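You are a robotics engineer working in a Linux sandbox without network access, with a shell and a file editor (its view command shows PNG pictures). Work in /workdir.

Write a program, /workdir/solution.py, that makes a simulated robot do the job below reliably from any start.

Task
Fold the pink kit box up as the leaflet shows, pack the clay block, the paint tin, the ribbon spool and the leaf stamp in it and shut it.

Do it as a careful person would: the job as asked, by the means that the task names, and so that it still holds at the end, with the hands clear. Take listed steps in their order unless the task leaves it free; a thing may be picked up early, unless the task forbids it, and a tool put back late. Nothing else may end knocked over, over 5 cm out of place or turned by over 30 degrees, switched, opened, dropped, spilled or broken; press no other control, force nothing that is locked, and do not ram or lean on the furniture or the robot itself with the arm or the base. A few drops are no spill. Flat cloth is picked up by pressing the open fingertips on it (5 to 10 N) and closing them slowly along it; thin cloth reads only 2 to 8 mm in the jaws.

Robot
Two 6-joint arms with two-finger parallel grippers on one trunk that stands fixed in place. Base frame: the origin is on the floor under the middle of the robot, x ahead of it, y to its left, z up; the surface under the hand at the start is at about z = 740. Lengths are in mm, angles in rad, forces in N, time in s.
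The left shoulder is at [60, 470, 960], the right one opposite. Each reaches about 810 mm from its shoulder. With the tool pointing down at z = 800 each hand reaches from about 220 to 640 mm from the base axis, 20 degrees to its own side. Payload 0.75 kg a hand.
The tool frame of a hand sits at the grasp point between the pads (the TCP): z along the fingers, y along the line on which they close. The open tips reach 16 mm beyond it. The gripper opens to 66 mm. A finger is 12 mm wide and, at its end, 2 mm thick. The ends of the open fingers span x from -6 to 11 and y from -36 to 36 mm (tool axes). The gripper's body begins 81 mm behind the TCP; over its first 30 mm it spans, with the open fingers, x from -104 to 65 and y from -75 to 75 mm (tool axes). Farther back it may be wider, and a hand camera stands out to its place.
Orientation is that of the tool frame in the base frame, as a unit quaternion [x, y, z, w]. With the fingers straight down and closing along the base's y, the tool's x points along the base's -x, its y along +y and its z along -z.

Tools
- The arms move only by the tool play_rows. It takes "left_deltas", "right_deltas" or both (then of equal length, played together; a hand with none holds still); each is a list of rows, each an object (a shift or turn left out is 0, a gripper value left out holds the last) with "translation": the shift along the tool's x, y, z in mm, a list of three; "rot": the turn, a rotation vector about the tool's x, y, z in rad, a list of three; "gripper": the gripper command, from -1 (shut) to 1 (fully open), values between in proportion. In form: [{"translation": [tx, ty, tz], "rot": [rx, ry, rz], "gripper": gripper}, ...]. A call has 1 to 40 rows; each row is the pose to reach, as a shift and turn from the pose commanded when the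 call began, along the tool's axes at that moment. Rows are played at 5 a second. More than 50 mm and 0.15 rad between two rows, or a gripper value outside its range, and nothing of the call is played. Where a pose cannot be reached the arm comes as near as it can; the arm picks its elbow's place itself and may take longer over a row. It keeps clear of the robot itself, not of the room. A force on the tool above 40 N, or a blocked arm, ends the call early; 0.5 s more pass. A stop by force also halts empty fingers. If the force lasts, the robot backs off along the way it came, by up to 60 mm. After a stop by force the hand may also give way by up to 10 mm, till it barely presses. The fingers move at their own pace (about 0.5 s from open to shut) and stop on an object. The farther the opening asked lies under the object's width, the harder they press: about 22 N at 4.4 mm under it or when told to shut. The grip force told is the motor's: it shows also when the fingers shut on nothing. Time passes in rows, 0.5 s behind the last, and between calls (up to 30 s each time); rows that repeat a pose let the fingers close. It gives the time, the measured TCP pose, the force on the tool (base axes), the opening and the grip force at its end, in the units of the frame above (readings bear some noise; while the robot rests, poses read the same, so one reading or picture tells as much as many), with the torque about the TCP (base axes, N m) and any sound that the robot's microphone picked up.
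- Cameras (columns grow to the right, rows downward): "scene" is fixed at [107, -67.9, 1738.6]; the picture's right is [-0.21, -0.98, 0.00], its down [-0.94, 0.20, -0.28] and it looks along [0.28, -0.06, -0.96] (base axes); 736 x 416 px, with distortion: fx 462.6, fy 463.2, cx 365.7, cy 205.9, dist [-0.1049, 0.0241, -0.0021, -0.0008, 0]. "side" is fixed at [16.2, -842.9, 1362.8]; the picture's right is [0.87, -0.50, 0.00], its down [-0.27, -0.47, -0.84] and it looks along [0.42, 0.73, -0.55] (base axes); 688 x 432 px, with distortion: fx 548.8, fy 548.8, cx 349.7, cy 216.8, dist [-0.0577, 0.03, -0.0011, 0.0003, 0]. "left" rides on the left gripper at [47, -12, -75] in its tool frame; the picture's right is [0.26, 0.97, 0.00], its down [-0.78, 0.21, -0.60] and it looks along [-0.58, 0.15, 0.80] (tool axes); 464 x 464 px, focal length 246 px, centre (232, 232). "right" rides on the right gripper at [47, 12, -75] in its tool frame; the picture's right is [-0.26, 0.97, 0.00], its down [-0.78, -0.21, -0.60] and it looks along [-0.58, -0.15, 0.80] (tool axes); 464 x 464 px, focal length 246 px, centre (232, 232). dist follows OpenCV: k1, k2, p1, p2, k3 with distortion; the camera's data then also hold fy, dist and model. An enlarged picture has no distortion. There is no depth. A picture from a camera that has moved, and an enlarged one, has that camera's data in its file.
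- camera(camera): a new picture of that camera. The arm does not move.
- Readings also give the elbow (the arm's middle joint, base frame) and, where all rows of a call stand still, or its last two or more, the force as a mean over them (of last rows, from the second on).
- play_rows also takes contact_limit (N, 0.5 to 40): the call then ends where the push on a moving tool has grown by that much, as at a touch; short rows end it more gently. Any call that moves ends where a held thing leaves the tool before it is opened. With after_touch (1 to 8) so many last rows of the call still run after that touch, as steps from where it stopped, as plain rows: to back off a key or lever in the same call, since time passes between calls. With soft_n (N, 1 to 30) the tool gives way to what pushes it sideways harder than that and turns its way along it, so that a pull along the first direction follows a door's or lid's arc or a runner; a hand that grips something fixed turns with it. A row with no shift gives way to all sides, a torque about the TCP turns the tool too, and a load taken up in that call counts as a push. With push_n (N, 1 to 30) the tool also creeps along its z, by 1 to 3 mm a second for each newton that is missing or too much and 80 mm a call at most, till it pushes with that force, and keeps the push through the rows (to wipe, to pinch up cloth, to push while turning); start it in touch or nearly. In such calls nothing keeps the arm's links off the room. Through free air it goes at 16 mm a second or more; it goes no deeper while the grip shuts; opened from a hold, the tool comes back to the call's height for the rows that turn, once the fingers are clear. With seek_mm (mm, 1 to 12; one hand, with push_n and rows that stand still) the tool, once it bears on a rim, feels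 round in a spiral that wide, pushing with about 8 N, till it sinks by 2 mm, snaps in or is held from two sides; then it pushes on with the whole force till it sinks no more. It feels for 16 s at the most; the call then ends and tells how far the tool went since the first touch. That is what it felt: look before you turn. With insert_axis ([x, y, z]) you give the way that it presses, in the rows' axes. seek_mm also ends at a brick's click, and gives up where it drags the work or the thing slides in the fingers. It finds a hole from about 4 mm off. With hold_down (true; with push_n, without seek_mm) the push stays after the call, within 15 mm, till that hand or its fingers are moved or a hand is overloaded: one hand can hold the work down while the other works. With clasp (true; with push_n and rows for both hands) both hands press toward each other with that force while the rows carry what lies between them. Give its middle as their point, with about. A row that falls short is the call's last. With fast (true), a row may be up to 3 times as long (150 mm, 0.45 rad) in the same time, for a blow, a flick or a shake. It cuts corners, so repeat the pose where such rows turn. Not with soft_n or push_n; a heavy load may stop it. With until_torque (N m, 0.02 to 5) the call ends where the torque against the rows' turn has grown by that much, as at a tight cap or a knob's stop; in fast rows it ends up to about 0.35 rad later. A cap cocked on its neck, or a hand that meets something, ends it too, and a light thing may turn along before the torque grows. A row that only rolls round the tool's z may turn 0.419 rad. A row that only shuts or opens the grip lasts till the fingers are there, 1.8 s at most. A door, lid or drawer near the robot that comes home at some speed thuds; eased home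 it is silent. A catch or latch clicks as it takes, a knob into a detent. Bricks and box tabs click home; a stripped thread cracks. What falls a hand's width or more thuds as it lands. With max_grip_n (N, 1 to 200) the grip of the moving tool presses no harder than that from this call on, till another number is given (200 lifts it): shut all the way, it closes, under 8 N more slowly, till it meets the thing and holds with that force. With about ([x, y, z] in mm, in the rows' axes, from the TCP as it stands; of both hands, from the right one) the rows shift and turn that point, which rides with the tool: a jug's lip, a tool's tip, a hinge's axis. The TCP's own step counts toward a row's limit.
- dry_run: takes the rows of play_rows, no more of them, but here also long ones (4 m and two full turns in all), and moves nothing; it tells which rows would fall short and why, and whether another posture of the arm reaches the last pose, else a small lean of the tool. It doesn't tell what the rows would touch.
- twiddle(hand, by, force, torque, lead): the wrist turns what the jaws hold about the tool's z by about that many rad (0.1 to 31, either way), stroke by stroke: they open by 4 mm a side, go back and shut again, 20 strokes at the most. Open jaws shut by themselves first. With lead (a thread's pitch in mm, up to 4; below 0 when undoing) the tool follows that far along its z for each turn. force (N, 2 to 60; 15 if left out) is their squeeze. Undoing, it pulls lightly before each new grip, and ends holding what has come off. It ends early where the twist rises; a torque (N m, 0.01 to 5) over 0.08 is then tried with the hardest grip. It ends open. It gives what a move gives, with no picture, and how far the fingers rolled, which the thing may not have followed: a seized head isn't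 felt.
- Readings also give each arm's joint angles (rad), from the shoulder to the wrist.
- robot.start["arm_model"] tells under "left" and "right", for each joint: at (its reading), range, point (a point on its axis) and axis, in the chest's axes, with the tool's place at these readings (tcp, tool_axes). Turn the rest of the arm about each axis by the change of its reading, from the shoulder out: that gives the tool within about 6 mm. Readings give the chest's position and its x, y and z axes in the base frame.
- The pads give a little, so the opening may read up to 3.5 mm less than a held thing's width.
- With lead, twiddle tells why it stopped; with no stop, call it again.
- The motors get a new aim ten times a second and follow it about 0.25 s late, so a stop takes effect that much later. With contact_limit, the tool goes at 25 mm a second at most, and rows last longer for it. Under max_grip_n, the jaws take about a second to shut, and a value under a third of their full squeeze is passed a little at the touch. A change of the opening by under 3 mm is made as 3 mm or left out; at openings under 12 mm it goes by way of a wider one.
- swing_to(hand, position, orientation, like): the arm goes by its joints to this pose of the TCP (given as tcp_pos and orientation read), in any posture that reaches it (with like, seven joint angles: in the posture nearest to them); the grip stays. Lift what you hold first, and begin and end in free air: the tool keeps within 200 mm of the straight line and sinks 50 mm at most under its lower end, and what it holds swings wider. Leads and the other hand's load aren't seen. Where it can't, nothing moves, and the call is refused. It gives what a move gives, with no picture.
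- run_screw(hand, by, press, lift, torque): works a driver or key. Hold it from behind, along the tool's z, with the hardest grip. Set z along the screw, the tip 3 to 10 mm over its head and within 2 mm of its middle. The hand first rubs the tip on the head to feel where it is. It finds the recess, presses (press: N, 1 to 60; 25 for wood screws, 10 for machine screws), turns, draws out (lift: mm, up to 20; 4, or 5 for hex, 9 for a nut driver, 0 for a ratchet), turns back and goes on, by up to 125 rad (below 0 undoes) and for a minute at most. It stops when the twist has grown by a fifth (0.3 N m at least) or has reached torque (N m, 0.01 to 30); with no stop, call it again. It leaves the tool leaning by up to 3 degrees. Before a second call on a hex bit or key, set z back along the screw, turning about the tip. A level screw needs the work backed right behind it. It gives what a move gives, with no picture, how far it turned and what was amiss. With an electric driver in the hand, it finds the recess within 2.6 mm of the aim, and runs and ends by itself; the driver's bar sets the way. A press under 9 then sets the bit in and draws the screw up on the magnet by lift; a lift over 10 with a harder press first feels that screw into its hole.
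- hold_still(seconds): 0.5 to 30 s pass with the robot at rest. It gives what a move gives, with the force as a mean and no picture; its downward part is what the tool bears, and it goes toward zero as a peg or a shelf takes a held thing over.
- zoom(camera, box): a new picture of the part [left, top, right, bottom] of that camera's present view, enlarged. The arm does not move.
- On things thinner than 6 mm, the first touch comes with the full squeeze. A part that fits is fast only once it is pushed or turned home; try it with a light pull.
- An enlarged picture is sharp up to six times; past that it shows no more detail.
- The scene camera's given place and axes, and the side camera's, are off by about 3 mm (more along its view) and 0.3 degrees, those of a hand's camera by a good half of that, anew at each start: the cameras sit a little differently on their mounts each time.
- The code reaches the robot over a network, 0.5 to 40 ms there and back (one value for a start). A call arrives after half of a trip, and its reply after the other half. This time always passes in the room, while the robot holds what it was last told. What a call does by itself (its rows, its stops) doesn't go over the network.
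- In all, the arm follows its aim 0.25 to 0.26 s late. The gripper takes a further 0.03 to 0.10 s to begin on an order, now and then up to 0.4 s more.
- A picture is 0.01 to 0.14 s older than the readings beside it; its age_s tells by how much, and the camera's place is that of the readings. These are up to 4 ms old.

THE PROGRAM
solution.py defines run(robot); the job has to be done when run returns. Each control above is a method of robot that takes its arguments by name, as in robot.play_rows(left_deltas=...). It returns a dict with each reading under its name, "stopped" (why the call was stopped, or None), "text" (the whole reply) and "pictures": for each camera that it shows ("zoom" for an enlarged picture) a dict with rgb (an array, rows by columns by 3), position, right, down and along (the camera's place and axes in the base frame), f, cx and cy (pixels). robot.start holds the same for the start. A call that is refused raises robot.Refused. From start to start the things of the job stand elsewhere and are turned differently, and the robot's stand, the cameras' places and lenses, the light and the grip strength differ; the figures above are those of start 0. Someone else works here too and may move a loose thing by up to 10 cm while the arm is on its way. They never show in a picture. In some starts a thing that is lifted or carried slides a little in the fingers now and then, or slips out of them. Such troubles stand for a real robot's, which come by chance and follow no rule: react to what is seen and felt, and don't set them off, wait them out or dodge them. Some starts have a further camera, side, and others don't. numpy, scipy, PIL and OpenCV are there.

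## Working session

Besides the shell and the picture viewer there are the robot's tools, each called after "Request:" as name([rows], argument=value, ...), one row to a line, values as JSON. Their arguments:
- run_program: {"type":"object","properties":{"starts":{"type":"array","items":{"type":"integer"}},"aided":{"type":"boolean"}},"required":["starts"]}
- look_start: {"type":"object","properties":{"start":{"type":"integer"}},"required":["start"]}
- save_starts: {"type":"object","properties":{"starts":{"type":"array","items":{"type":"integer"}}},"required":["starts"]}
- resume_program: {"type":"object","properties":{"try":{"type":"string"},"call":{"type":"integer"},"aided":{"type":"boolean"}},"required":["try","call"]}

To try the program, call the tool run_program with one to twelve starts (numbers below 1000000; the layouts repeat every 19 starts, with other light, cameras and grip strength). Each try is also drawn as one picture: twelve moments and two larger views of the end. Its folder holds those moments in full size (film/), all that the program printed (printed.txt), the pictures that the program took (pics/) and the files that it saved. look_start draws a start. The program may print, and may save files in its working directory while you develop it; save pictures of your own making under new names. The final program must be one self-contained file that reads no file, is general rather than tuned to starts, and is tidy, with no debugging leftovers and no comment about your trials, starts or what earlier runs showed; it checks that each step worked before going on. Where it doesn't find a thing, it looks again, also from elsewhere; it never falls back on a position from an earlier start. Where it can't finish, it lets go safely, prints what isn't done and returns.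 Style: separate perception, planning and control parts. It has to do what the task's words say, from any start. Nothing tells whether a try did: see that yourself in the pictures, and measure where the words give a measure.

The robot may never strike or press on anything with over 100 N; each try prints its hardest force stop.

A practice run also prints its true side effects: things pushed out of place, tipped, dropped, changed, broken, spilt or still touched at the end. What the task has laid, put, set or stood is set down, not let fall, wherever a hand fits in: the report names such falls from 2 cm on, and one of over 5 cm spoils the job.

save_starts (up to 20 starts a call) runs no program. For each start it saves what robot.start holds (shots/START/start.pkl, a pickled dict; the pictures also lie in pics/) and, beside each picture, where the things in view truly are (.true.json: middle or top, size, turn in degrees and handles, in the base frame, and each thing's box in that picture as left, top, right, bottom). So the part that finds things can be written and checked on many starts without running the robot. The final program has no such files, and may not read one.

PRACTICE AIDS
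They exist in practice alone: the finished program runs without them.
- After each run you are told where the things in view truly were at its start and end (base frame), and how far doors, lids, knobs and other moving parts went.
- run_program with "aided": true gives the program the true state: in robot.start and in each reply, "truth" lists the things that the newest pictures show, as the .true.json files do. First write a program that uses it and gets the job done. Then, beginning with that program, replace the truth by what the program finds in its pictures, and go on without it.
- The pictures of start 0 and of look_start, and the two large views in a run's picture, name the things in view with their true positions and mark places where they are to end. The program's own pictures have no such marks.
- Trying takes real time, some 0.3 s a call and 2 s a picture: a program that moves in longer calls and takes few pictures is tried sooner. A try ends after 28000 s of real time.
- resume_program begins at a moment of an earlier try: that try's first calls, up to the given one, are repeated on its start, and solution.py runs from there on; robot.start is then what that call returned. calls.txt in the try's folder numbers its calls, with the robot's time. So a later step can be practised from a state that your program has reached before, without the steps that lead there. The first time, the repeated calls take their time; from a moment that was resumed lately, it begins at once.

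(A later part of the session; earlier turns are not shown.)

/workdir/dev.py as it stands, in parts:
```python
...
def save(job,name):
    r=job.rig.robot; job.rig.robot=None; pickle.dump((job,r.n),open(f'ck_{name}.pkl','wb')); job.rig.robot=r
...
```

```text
truly, at the end (base frame, mm): pink kit box middle [431.0, -13.0, 741.0], turned 163.0 degrees; clay block middle [404.0, 20.0, 752.0], turned -17.0 degrees; pink kit box inside top [431.0, -15.0, 743.0], turned 163.0 degrees; paint tin middle [472.0, -2.0, 752.0], turned -158.0 degrees; ribbon spool middle [445.0, -69.0, 752.0], turned 155.0 degrees; leaf stamp middle [382.0, -41.0, 752.0], turned -17.0 degrees; pink kit box right front ear middle [402.0, 88.0, 766.0], turned to 89.6 degrees (shut 90.0, open 0.0); pink kit box wall top middle [457.0, 71.0, 790.0], turned to 89.0 degrees (shut 90.0, open 0.0); pink kit box front wall middle [458.0, 75.0, 766.0], turned to 89.4 degrees (shut 90.0, open 0.0); pink kit box lid flap middle [455.0, 64.0, 773.0], turned to 87.9 degrees (shut 90.0, open 0.0); pink kit box inner wall middle [456.0, 68.0, 766.0], turned to 90.1 degrees (shut 90.0, open 0.0); leaflet middle [516.0, -419.0, 873.0], turned -139.0 degrees; pink kit box right side middle [348.0, 12.0, 766.0], turned to 89.5 degrees (shut 90.0, open 0.0); pink kit box right lid wing middle [354.0, 7.0, 772.0], turned to 95.2 degrees (shut 90.0, open 0.0); pink kit box left front ear middle [512.0, 54.0, 766.0], turned to 89.6 degrees (shut 90.0, open 0.0); pink kit box lid middle [429.0, -20.0, 791.0], turned to 91.6 degrees (shut 90.0, open 0.0)
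truly, parts that move: pink kit box right front ear turns from 90 (shut) to 0 (open) degrees: -0 at the start, -0 to 91.4 on the way, 89.6 at the end; pink kit box left side turns from 90 (shut) to 0 (open) degrees: 0 at the start, 0 to 135 on the way, 89.5 at the end; pink kit box left front ear turns from 90 (shut) to 0 (open) degrees: -0 at the start, -1.5 to 91.3 on the way, 89.6 at the end; pink kit box left back ear turns from 90 (shut) to 0 (open) degrees: 0 at the start, -1.5 to 172 on the way, 88.8 at the end; pink kit box inner wall turns from 90 (shut) to 0 (open) degrees: 0 at the start, 0 to 107.4 on the way, 90.1 at the end; pink kit box wall top turns from 90 (shut) to 0 (open) degrees: -0 at the start, -0 to 98.3 on the way, 89 at the end; pink kit box front wall turns from 90 (shut) to 0 (open) degrees: -0 at the start, -0.1 to 90.9 on the way, 89.4 at the end; pink kit box back wall turns from 90 (shut) to 0 (open) degrees: -0 at the start, -0.5 to 79 on the way, 19.3 at the end
The box is folded, packed and shut.

start 188: the program ran to its end; ended at 1131 s after 442 calls; force stops 0; side effects: none; picture: runs/092_start188/film.png
truly, at the start (base frame, mm): pink kit box middle [326.0, -152.0, 741.0], turned 142.0 degrees; clay block middle [421.0, 78.0, 749.0], turned -35.0 degrees; pink kit box inside top [325.0, -153.0, 743.0], turned 142.0 degrees; paint tin middle [561.0, 27.0, 749.0], turned -145.0 degrees; ribbon spool middle [585.0, -162.0, 749.0], turned -117.0 degrees; leaf stamp middle [570.0, -77.0, 749.0], turned -128.0 degrees; pink kit box right front ear middle [312.0, 9.0, 741.0], turned to -0.0 degrees (shut 90.0, open 0.0); pink kit box inner wall middle [431.0, -19.0, 741.0], turned to 0.0 degrees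 (shut 90.0, open 0.0); pink kit box wall top middle [415.0, -40.0, 741.0], turned to -0.0 degrees (shut 90.0, open 0.0); pink kit box front wall middle [398.0, -61.0, 741.0], turned to -0.0 degrees (shut 90.0, open 0.0); leaflet middle [397.0, -459.0, 873.0], turned -134.0 degrees; pink kit box left back ear middle [341.0, -311.0, 741.0], turned to 0.0 degrees (shut 90.0, open 0.0); pink kit box back wall middle [254.0, -243.0, 741.0], turned to -0.0 degrees (shut 90.0, open 0.0); pink kit box left side middle [413.0, -221.0, 741.0], turned to 0.0 degrees (shut 90.0, open 0.0); pink kit box right side middle [239.0, -83.0, 741.0], turned to 0.0 degrees (shut 90.0, open 0.0); pink kit box left lid wing middle [263.0, -395.0, 741.0], turned to 0.0 degrees (shut 90.0, open 0.0)
truly, at the end (base frame, mm): pink kit box middle [428.0, -10.0, 741.0], turned 156.0 degrees; clay block middle [408.0, 23.0, 752.0], turned -24.0 degrees; pink kit box inside top [427.0, -12.0, 743.0], turned 156.0 degrees; paint tin middle [436.0, -59.0, 752.0], turned -139.0 degrees; ribbon spool middle [478.0, -2.0, 752.0], turned -112.0 degrees; leaf stamp middle [371.0, -38.0, 752.0], turned -114.0 degrees; leaflet middle [397.0, -459.0, 873.0], turned -134.0 degrees; pink kit box right front ear middle [412.0, 94.0, 766.0], turned to 89.6 degrees (shut 90.0, open 0.0); pink kit box wall top middle [464.0, 71.0, 790.0], turned to 89.1 degrees (shut 90.0, open 0.0); pink kit box front wall middle [466.0, 74.0, 766.0], turned to 89.4 degrees (shut 90.0, open 0.0); pink kit box lid flap middle [461.0, 63.0, 771.0], turned to 87.7 degrees (shut 90.0, open 0.0); pink kit box inner wall middle [463.0, 67.0, 766.0], turned to 90.0 degrees (shut 90.0, open 0.0); pink kit box right side middle [349.0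, 26.0, 766.0], turned to 89.5 degrees (shut 90.0, open 0.0); pink kit box right lid wing middle [351.0, 21.0, 772.0], turned to 87.9 degrees (shut 90.0, open 0.0); pink kit box left front ear middle [517.0, 47.0, 766.0], turned to 89.6 degrees (shut 90.0, open 0.0); pink kit box lid middle [425.0, -16.0, 790.0], turned to 91.9 degrees (shut 90.0, open 0.0)
truly, parts that move: pink kit box right front ear turns from 90 (shut) to 0 (open) degrees: -0 at the start, -0.4 to 91.4 on the way, 89.6 at the end; pink kit box inner wall turns from 90 (shut) to 0 (open) degrees: 0 at the start, 0 to 107.9 on the way, 90 at the end; pink kit box wall top turns from 90 (shut) to 0 (open) degrees: -0 at the start, -0 to 98.3 on the way, 89.1 at the end; pink kit box front wall turns from 90 (shut) to 0 (open) degrees: -0 at the start, -0.1 to 90.9 on the way, 89.4 at the end; pink kit box left back ear turns from 90 (shut) to 0 (open) degrees: 0 at the start, -3.1 to 172 on the way, 93.2 at the end; pink kit box back wall turns from 90 (shut) to 0 (open) degrees: -0 at the start, -0.4 to 83 on the way, 14.6 at the end; pink kit box left side turns from 90 (shut) to 0 (open) degrees: 0 at the start, 0 to 135.6 on the way, 89.5 at the end; pink kit box right side turns from 90 (shut) to 0 (open) degrees: 0 at the start, 0 to 131.6 on the way, 89.5 at the end
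setting the clay block aside: the clay block is not in the grip
The box is folded, packed and shut.

start 189: the program ran to its end; ended at 1042 s after 417 calls; force stops 0; side effects: none; picture: runs/092_start189/film.png
truly, at the start (base frame, mm): pink kit box middle [294.0, -118.0, 741.0], turned 127.0 degrees; clay block middle [414.0, 124.0, 749.0], turned -49.0 degrees; pink kit box inside top [293.0, -119.0, 743.0], turned 127.0 degrees; paint tin middle [538.0, 64.0, 749.0], turned -100.0 degrees; ribbon spool middle [563.0, -230.0, 749.0], turned -136.0 degrees; leaf stamp middle [589.0, -88.0, 749.0], turned -91.0 degrees; leaflet middle [400.0, -481.0, 873.0], turned -150.0 degrees; pink kit box right front ear middle [320.0, 41.0, 741.0], turned to -0.0 degrees (shut 90.0, open 0.0); pink kit box inner wall middle [429.0, -14.0, 741.0], turned to 0.0 degrees (shut 90.0, open 0.0); pink kit box wall top middle [408.0, -31.0, 741.0], turned to -0.0 degrees (shut 90.0, open 0.0); pink kit box front wall middle [386.0, -47.0, 741.0], turned to -0.0 degrees (shut 90.0, open 0.0); pink kit box right side middle [227.0, -30.0, 741.0], turned to 0.0 degrees (shut 90.0, open 0.0); pink kit box left back ear middle [270.0, -275.0, 741.0], turned to 0.0 degrees (shut 90.0, open 0.0); pink kit box left lid wing middle [173.0, -337.0, 741.0], turned to 0.0 degrees (shut 90.0, open 0.0); pink kit box left side middle [361.0, -206.0, 741.0], turned to 0.0 degrees (shut 90.0, open 0.0); pink kit box left front ear middle [455.0, -134.0, 741.0], turned to -0.0 degrees (shut 90.0, open 0.0)
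truly, at the end (base frame, mm): pink kit box middle [420.0, -7.0, 741.0], turned 158.0 degrees; clay block middle [399.0, 28.0, 752.0], turned 158.0 degrees; pink kit box inside top [420.0, -9.0, 743.0], turned 158.0 degrees; paint tin middle [434.0, -49.0, 752.0], turned -123.0 degrees; ribbon spool middle [375.0, -41.0, 752.0], turned -68.0 degrees; leaf stamp middle [476.0, 10.0, 752.0], turned -82.0 degrees; leaflet middle [400.0, -481.0, 873.0], turned -150.0 degrees; pink kit box right front ear middle [400.0, 96.0, 766.0], turned to 89.6 degrees (shut 90.0, open 0.0); pink kit box wall top middle [453.0, 75.0, 790.0], turned to 88.0 degrees (shut 90.0, open 0.0); pink kit box front wall middle [455.0, 78.0, 766.0], turned to 89.4 degrees (shut 90.0, open 0.0); pink kit box lid flap middle [450.0, 67.0, 772.0], turned to 87.8 degrees (shut 90.0, open 0.0); pink kit box inner wall middle [452.0, 72.0, 766.0], turned to 91.1 degrees (shut 90.0, open 0.0); pink kit box right side middle [340.0, 25.0, 766.0], turned to 89.6 degrees (shut 90.0, open 0.0); pink kit box right lid wing middle [343.0, 20.0, 772.0], turned to 88.9 degrees (shut 90.0, open 0.0); pink kit box left front ear middle [507.0, 54.0, 766.0], turned to 89.6 degrees (shut 90.0, open 0.0); pink kit box lid middle [418.0, -14.0, 790.0], turned to 91.8 degrees (shut 90.0, open 0.0)
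truly, parts that move: pink kit box right front ear turns from 90 (shut) to 0 (open) degrees: -0 at the start, -0.1 to 91 on the way, 89.6 at the end; pink kit box inner wall turns from 90 (shut) to 0 (open) degrees: 0 at the start, 0 to 108.3 on the way, 91.1 at the end; pink kit box wall top turns from 90 (shut) to 0 (open) degrees: -0 at the start, -0 to 98.3 on the way, 88 at the end; pink kit box front wall turns from 90 (shut) to 0 (open) degrees: -0 at the start, -0.1 to 90.8 on the way, 89.4 at the end; pink kit box right side turns from 90 (shut) to 0 (open) degrees: 0 at the start, 0 to 132.1 on the way, 89.6 at the end; pink kit box left back ear turns from 90 (shut) to 0 (open) degrees: 0 at the start, -1.8 to 172 on the way, 93.2 at the end; pink kit box left lid wing turns from 90 (shut) to 0 (open) degrees: 0 at the start, 0 to 172 on the way, 90.2 at the end; pink kit box left side turns from 90 (shut) to 0 (open) degrees: 0 at the start, 0 to 135 on the way, 89.6 at the end
The box is folded, packed and shut.
```

```bash
cd /workdir
python3 - <<'E'
from PIL import Image, ImageDraw
import glob,os
S=Image.new('RGB',(4*360,3*320))
for i,s in enumerate([166,179]+list(range(181,190))):
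    fs=sorted(glob.glob(f'/workdir/runs/092_start{s}/pics/*_scene.png'))
    im=Image.open(fs[-1]).convert('RGB').crop((170,110,440,350)).resize((360,320),Image.LANCZOS)
    ImageDraw.Draw(im).text((4,4),str(s),fill=(255,255,0)); S.paste(im,(i%4*360,i//4*320))
S.save('/workdir/tmp/a.png')
E
for s in 183 184 185 188; do echo "== $s"; ls runs/092_start$s/pics | grep png | sed 's/.png//' | awk -F_ '$1>=28 && $1<=112' | tr '\n' ' '; echo; awk '$1>=27 && $1<=75{printf "%s:%s%s ",$1,substr($4,1,1),$2}' runs/092_start$s/calls.txt; echo; done
```

```text
== 183
029_right 031_scene 034_left 046_scene 048_left 057_scene 060_left 071_scene 075_left 083_scene 086_right 091_right 100_left 101_right 105_scene 109_left 
27:c53.2 28:p54.9 29:p56.0 30:p58.4 31:p59.5 32:p67.9 33:p69.9 34:p72.2 35:p78.0 36:c78.0 37:p82.1 38:c82.1 39:p83.5 40:p84.7 41:p89.8 42:p92.2 43:p95.1 44:c95.1 45:p107.5 46:c107.5 47:p109.0 48:p110.2 49:p112.9 50:p114.4 51:p116.4 52:p118.3 53:p120.9 54:p127.0 55:c127.1 56:p137.6 57:p140.0 58:c140.0 59:p142.3 60:p145.1 61:p147.8 62:p152.8 63:p155.4 64:c155.4 65:p160.5 66:p163.3 67:c163.3 68:p165.8 69:p168.4 70:p172.6 71:c172.6 72:p176.0 73:p176.7 74:p177.4 75:h202.9 
== 184
029_right 031_scene 034_left 045_scene 048_left 056_scene 059_left 070_scene 072_right 083_scene 087_left 095_scene 098_right 103_right 112_left 
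27:c51.2 28:p52.8 29:p54.0 30:p56.3 31:p57.2 32:p59.2 33:p61.1 34:p63.5 35:p66.0 36:c66.1 37:p71.6 38:c71.6 39:p73.0 40:p74.2 41:p79.3 42:p81.8 43:p84.9 44:c84.9 45:p89.9 46:c90.0 47:p91.4 48:p92.5 49:p95.3 50:p96.2 51:p97.8 52:p99.7 53:p102.2 54:p105.2 55:c105.2 56:p110.0 57:c110.1 58:p111.9 59:p113.0 60:p115.9 61:p116.9 62:p119.7 63:p121.8 64:s122.6 65:p125.9 66:c126.0 67:p137.6 68:p140.4 69:c140.4 70:p142.7 71:p145.7 72:p148.3 73:p153.2 74:p155.8 75:c155.8 
== 185
029_right 031_scene 034_left 042_scene 045_left 056_scene 059_left 070_scene 074_left 082_scene 086_right 091_right 099_left 100_right 104_scene 107_left 112_left 
27:c55.4 28:p57.0 29:p58.2 30:p63.5 31:p66.0 32:p72.8 33:c72.8 34:p79.0 35:c79.0 36:p80.8 37:p81.9 38:p84.4 39:p85.5 40:p87.5 41:p89.4 42:p91.8 43:p94.3 44:c94.3 45:p102.0 46:c102.1 47:p103.5 48:p104.6 49:p107.1 50:p108.2 51:p111.0 52:p112.9 53:p115.5 54:p120.8 55:c120.8 56:p131.4 57:p133.9 58:c133.9 59:p136.2 60:p139.3 61:p141.8 62:p147.8 63:p150.3 64:c150.3 65:p155.5 66:p158.2 67:c158.3 68:p160.8 69:p163.6 70:p167.7 71:c167.7 72:p171.1 73:p171.8 74:p172.6 75:h198.1 
== 188
029_right 031_scene 034_left 041_scene 044_left 055_scene 058_left 072_scene 075_right 086_scene 090_left 097_scene 101_right 105_right 
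27:c49.9 28:p51.6 29:p52.8 30:p58.1 31:p60.5 32:p62.8 33:c62.9 34:p68.7 35:c68.8 36:p70.4 37:p71.7 38:p74.2 39:p75.2 40:p77.2 41:p79.1 42:p81.5 43:p83.7 44:c83.7 45:p89.5 46:c89.6 47:p91.2 48:p92.4 49:p95.1 50:p96.3 51:p105.0 52:p106.4 53:p108.3 54:p111.1 55:p117.3 56:c117.3 57:p124.5 58:c124.5 59:p126.1 60:p127.3 61:p130.2 62:p131.4 63:p134.2 64:p136.1 65:p138.5 66:p142.1 67:c142.1 68:p153.1 69:p155.5 70:c155.5 71:p157.8 72:p160.7 73:p163.2 74:p169.2 75:p171.8 
```

View /workdir/tmp/a.png

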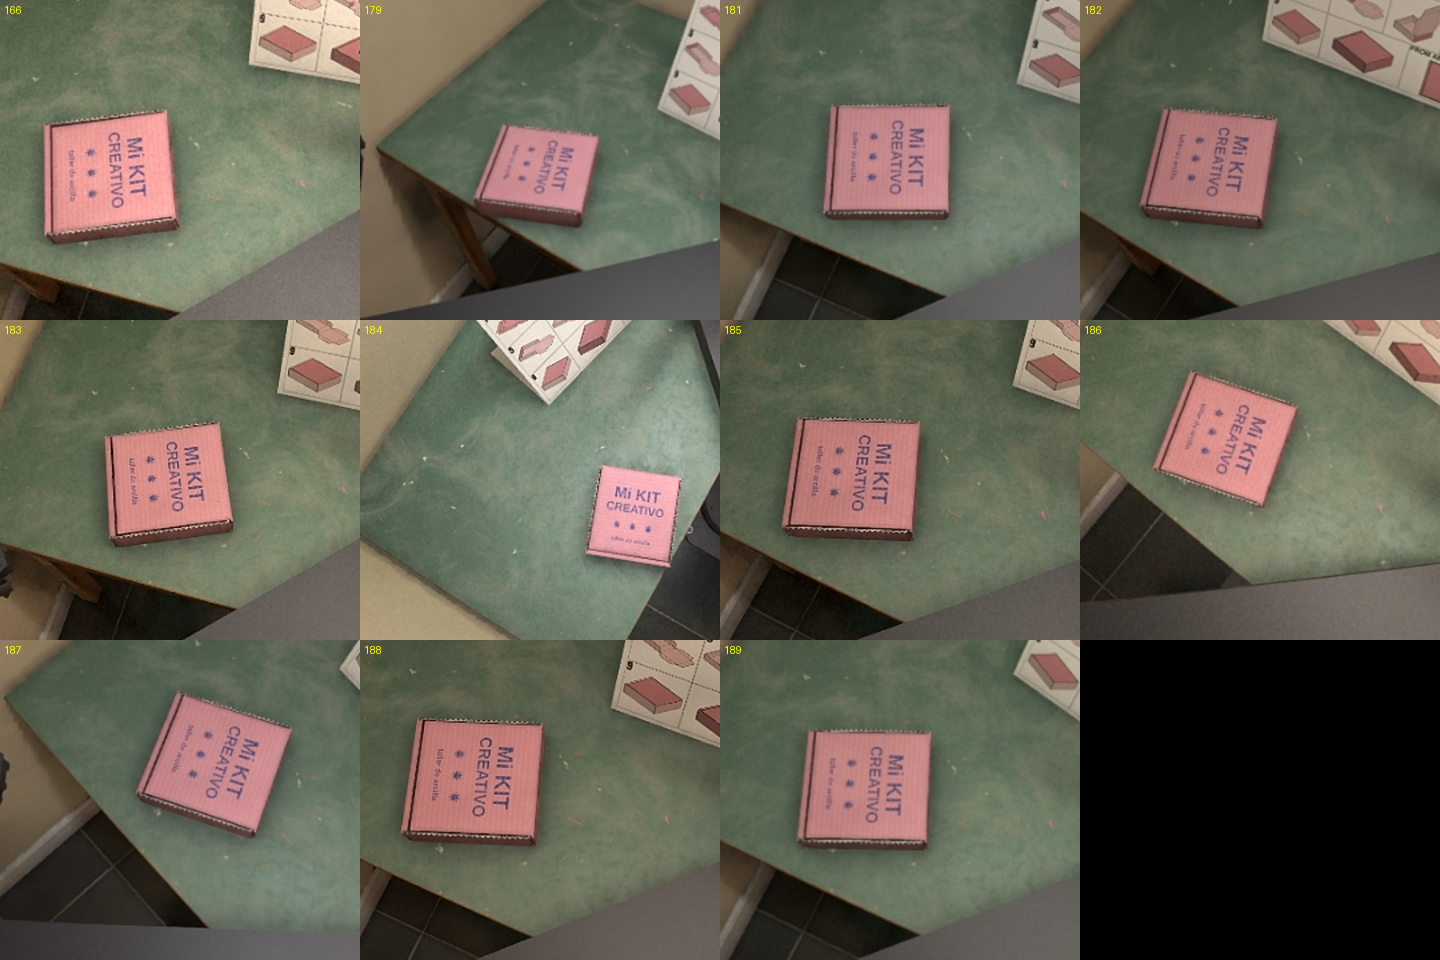

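```bash
cd /workdir && python3 - <<'E'
from PIL import Image, ImageDraw
S=Image.new('RGB',(3*420,4*290))
for r,(s,ns) in enumerate([(183,'046_scene 048_left 057_scene'),(184,'045_scene 048_left 056_scene'),(185,'031_scene 034_left 042_scene'),(188,'031_scene 034_left 041_scene')]):
    for c,n in enumerate(ns.split()):
        im=Image.open(f'runs/092_start{s}/pics/{n}.png').convert('RGB')
        im=im.crop((110,60,530,350)) if 'scene' in n else im.crop((20,0,440,290))
        ImageDraw.Draw(im).text((4,4),f'{s} {n}',fill=(255,255,0)); S.paste(im,(c*420,r*290))
S.save('tmp/a.png')
E
cmp solution.py old/solution_089.py && echo unchanged; grep -n -i "open(\|truth\|pickle\|start [0-9]\|trial run\|debug\|TODO" solution.py; grep -n "print(" solution.py | cut -c1-150; sed -n 1,19p solution.py
```

```text
unchanged
2065:                print(f"{step.task}: {trouble}")
2208:            print(f"putting the {name} back: {trouble}")
2257:            print(f"The {name} stays where it fell in the tray, as no hand fits in there.")
2274:                print(f"setting the {thing.name} aside: {trouble}")
2428:        print("The box is folded, packed and shut.")
2430:        print(f"Stopped: {trouble}. Not done: {', '.join(step.task for step in steps_left)}.")
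"""Fold the pink kit box, pack the four things in it and shut it.

Parts: geometry (arms, hands, box), perception, control, planning, the job.
Lengths are in mm and forces in N; hinge angles and leans are in degrees.
"""
import contextlib
import copy
import itertools
from collections import namedtuple
from functools import partial

import cv2
import numpy as np
from scipy import ndimage
from scipy.spatial import cKDTree
from scipy.spatial.distance import cdist
from scipy.spatial.transform import Rotation

# ======================================================================== geometry
```

View /workdir/tmp/a.png

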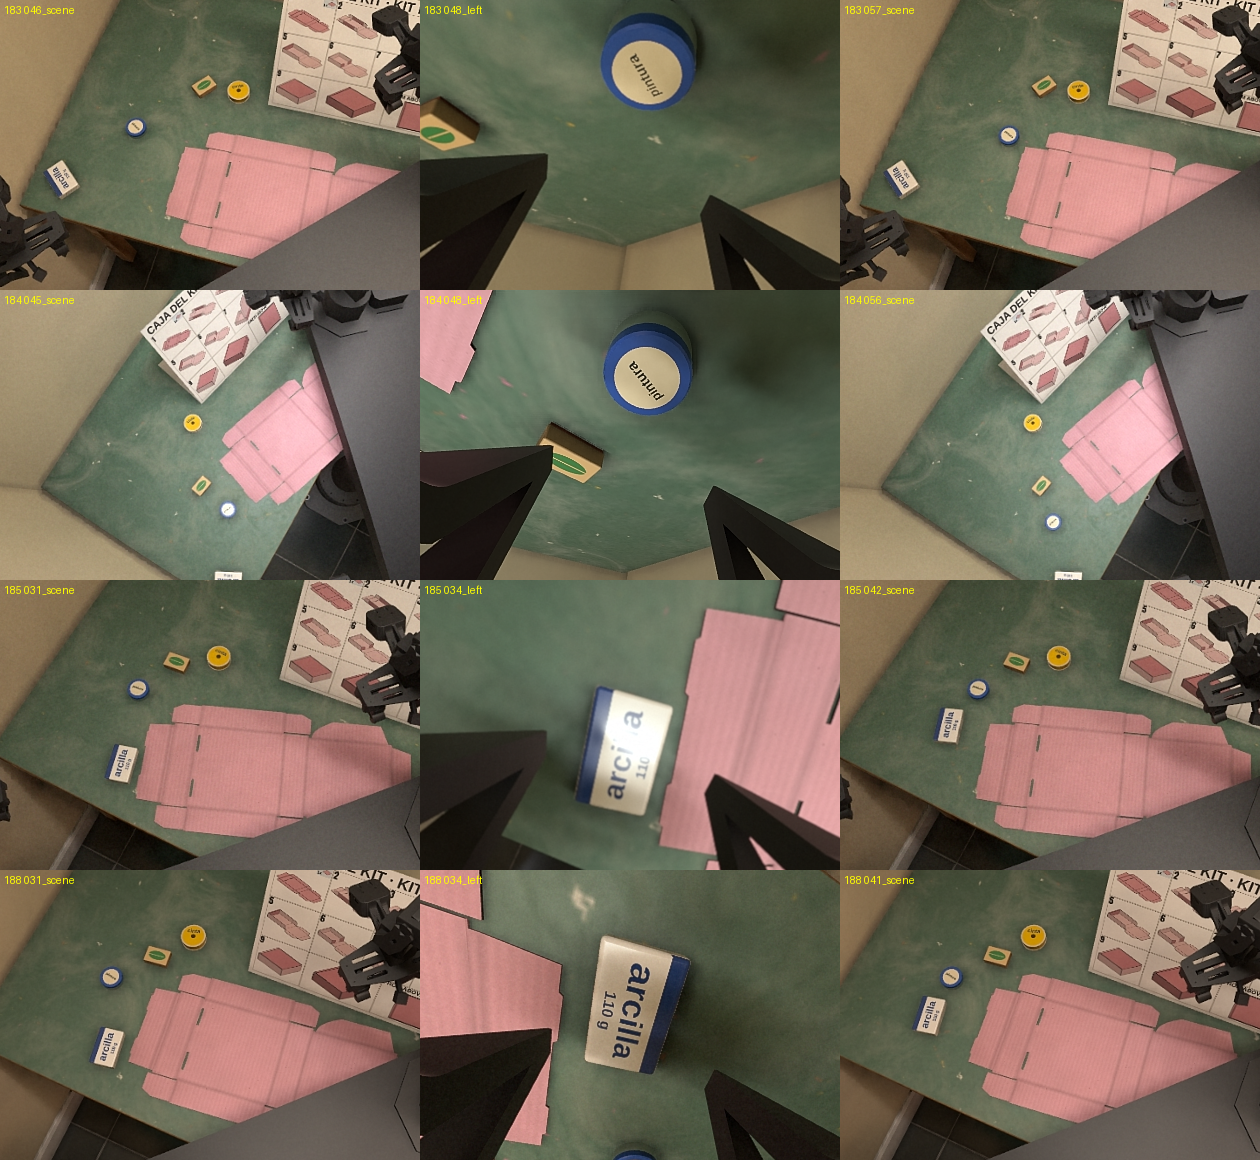

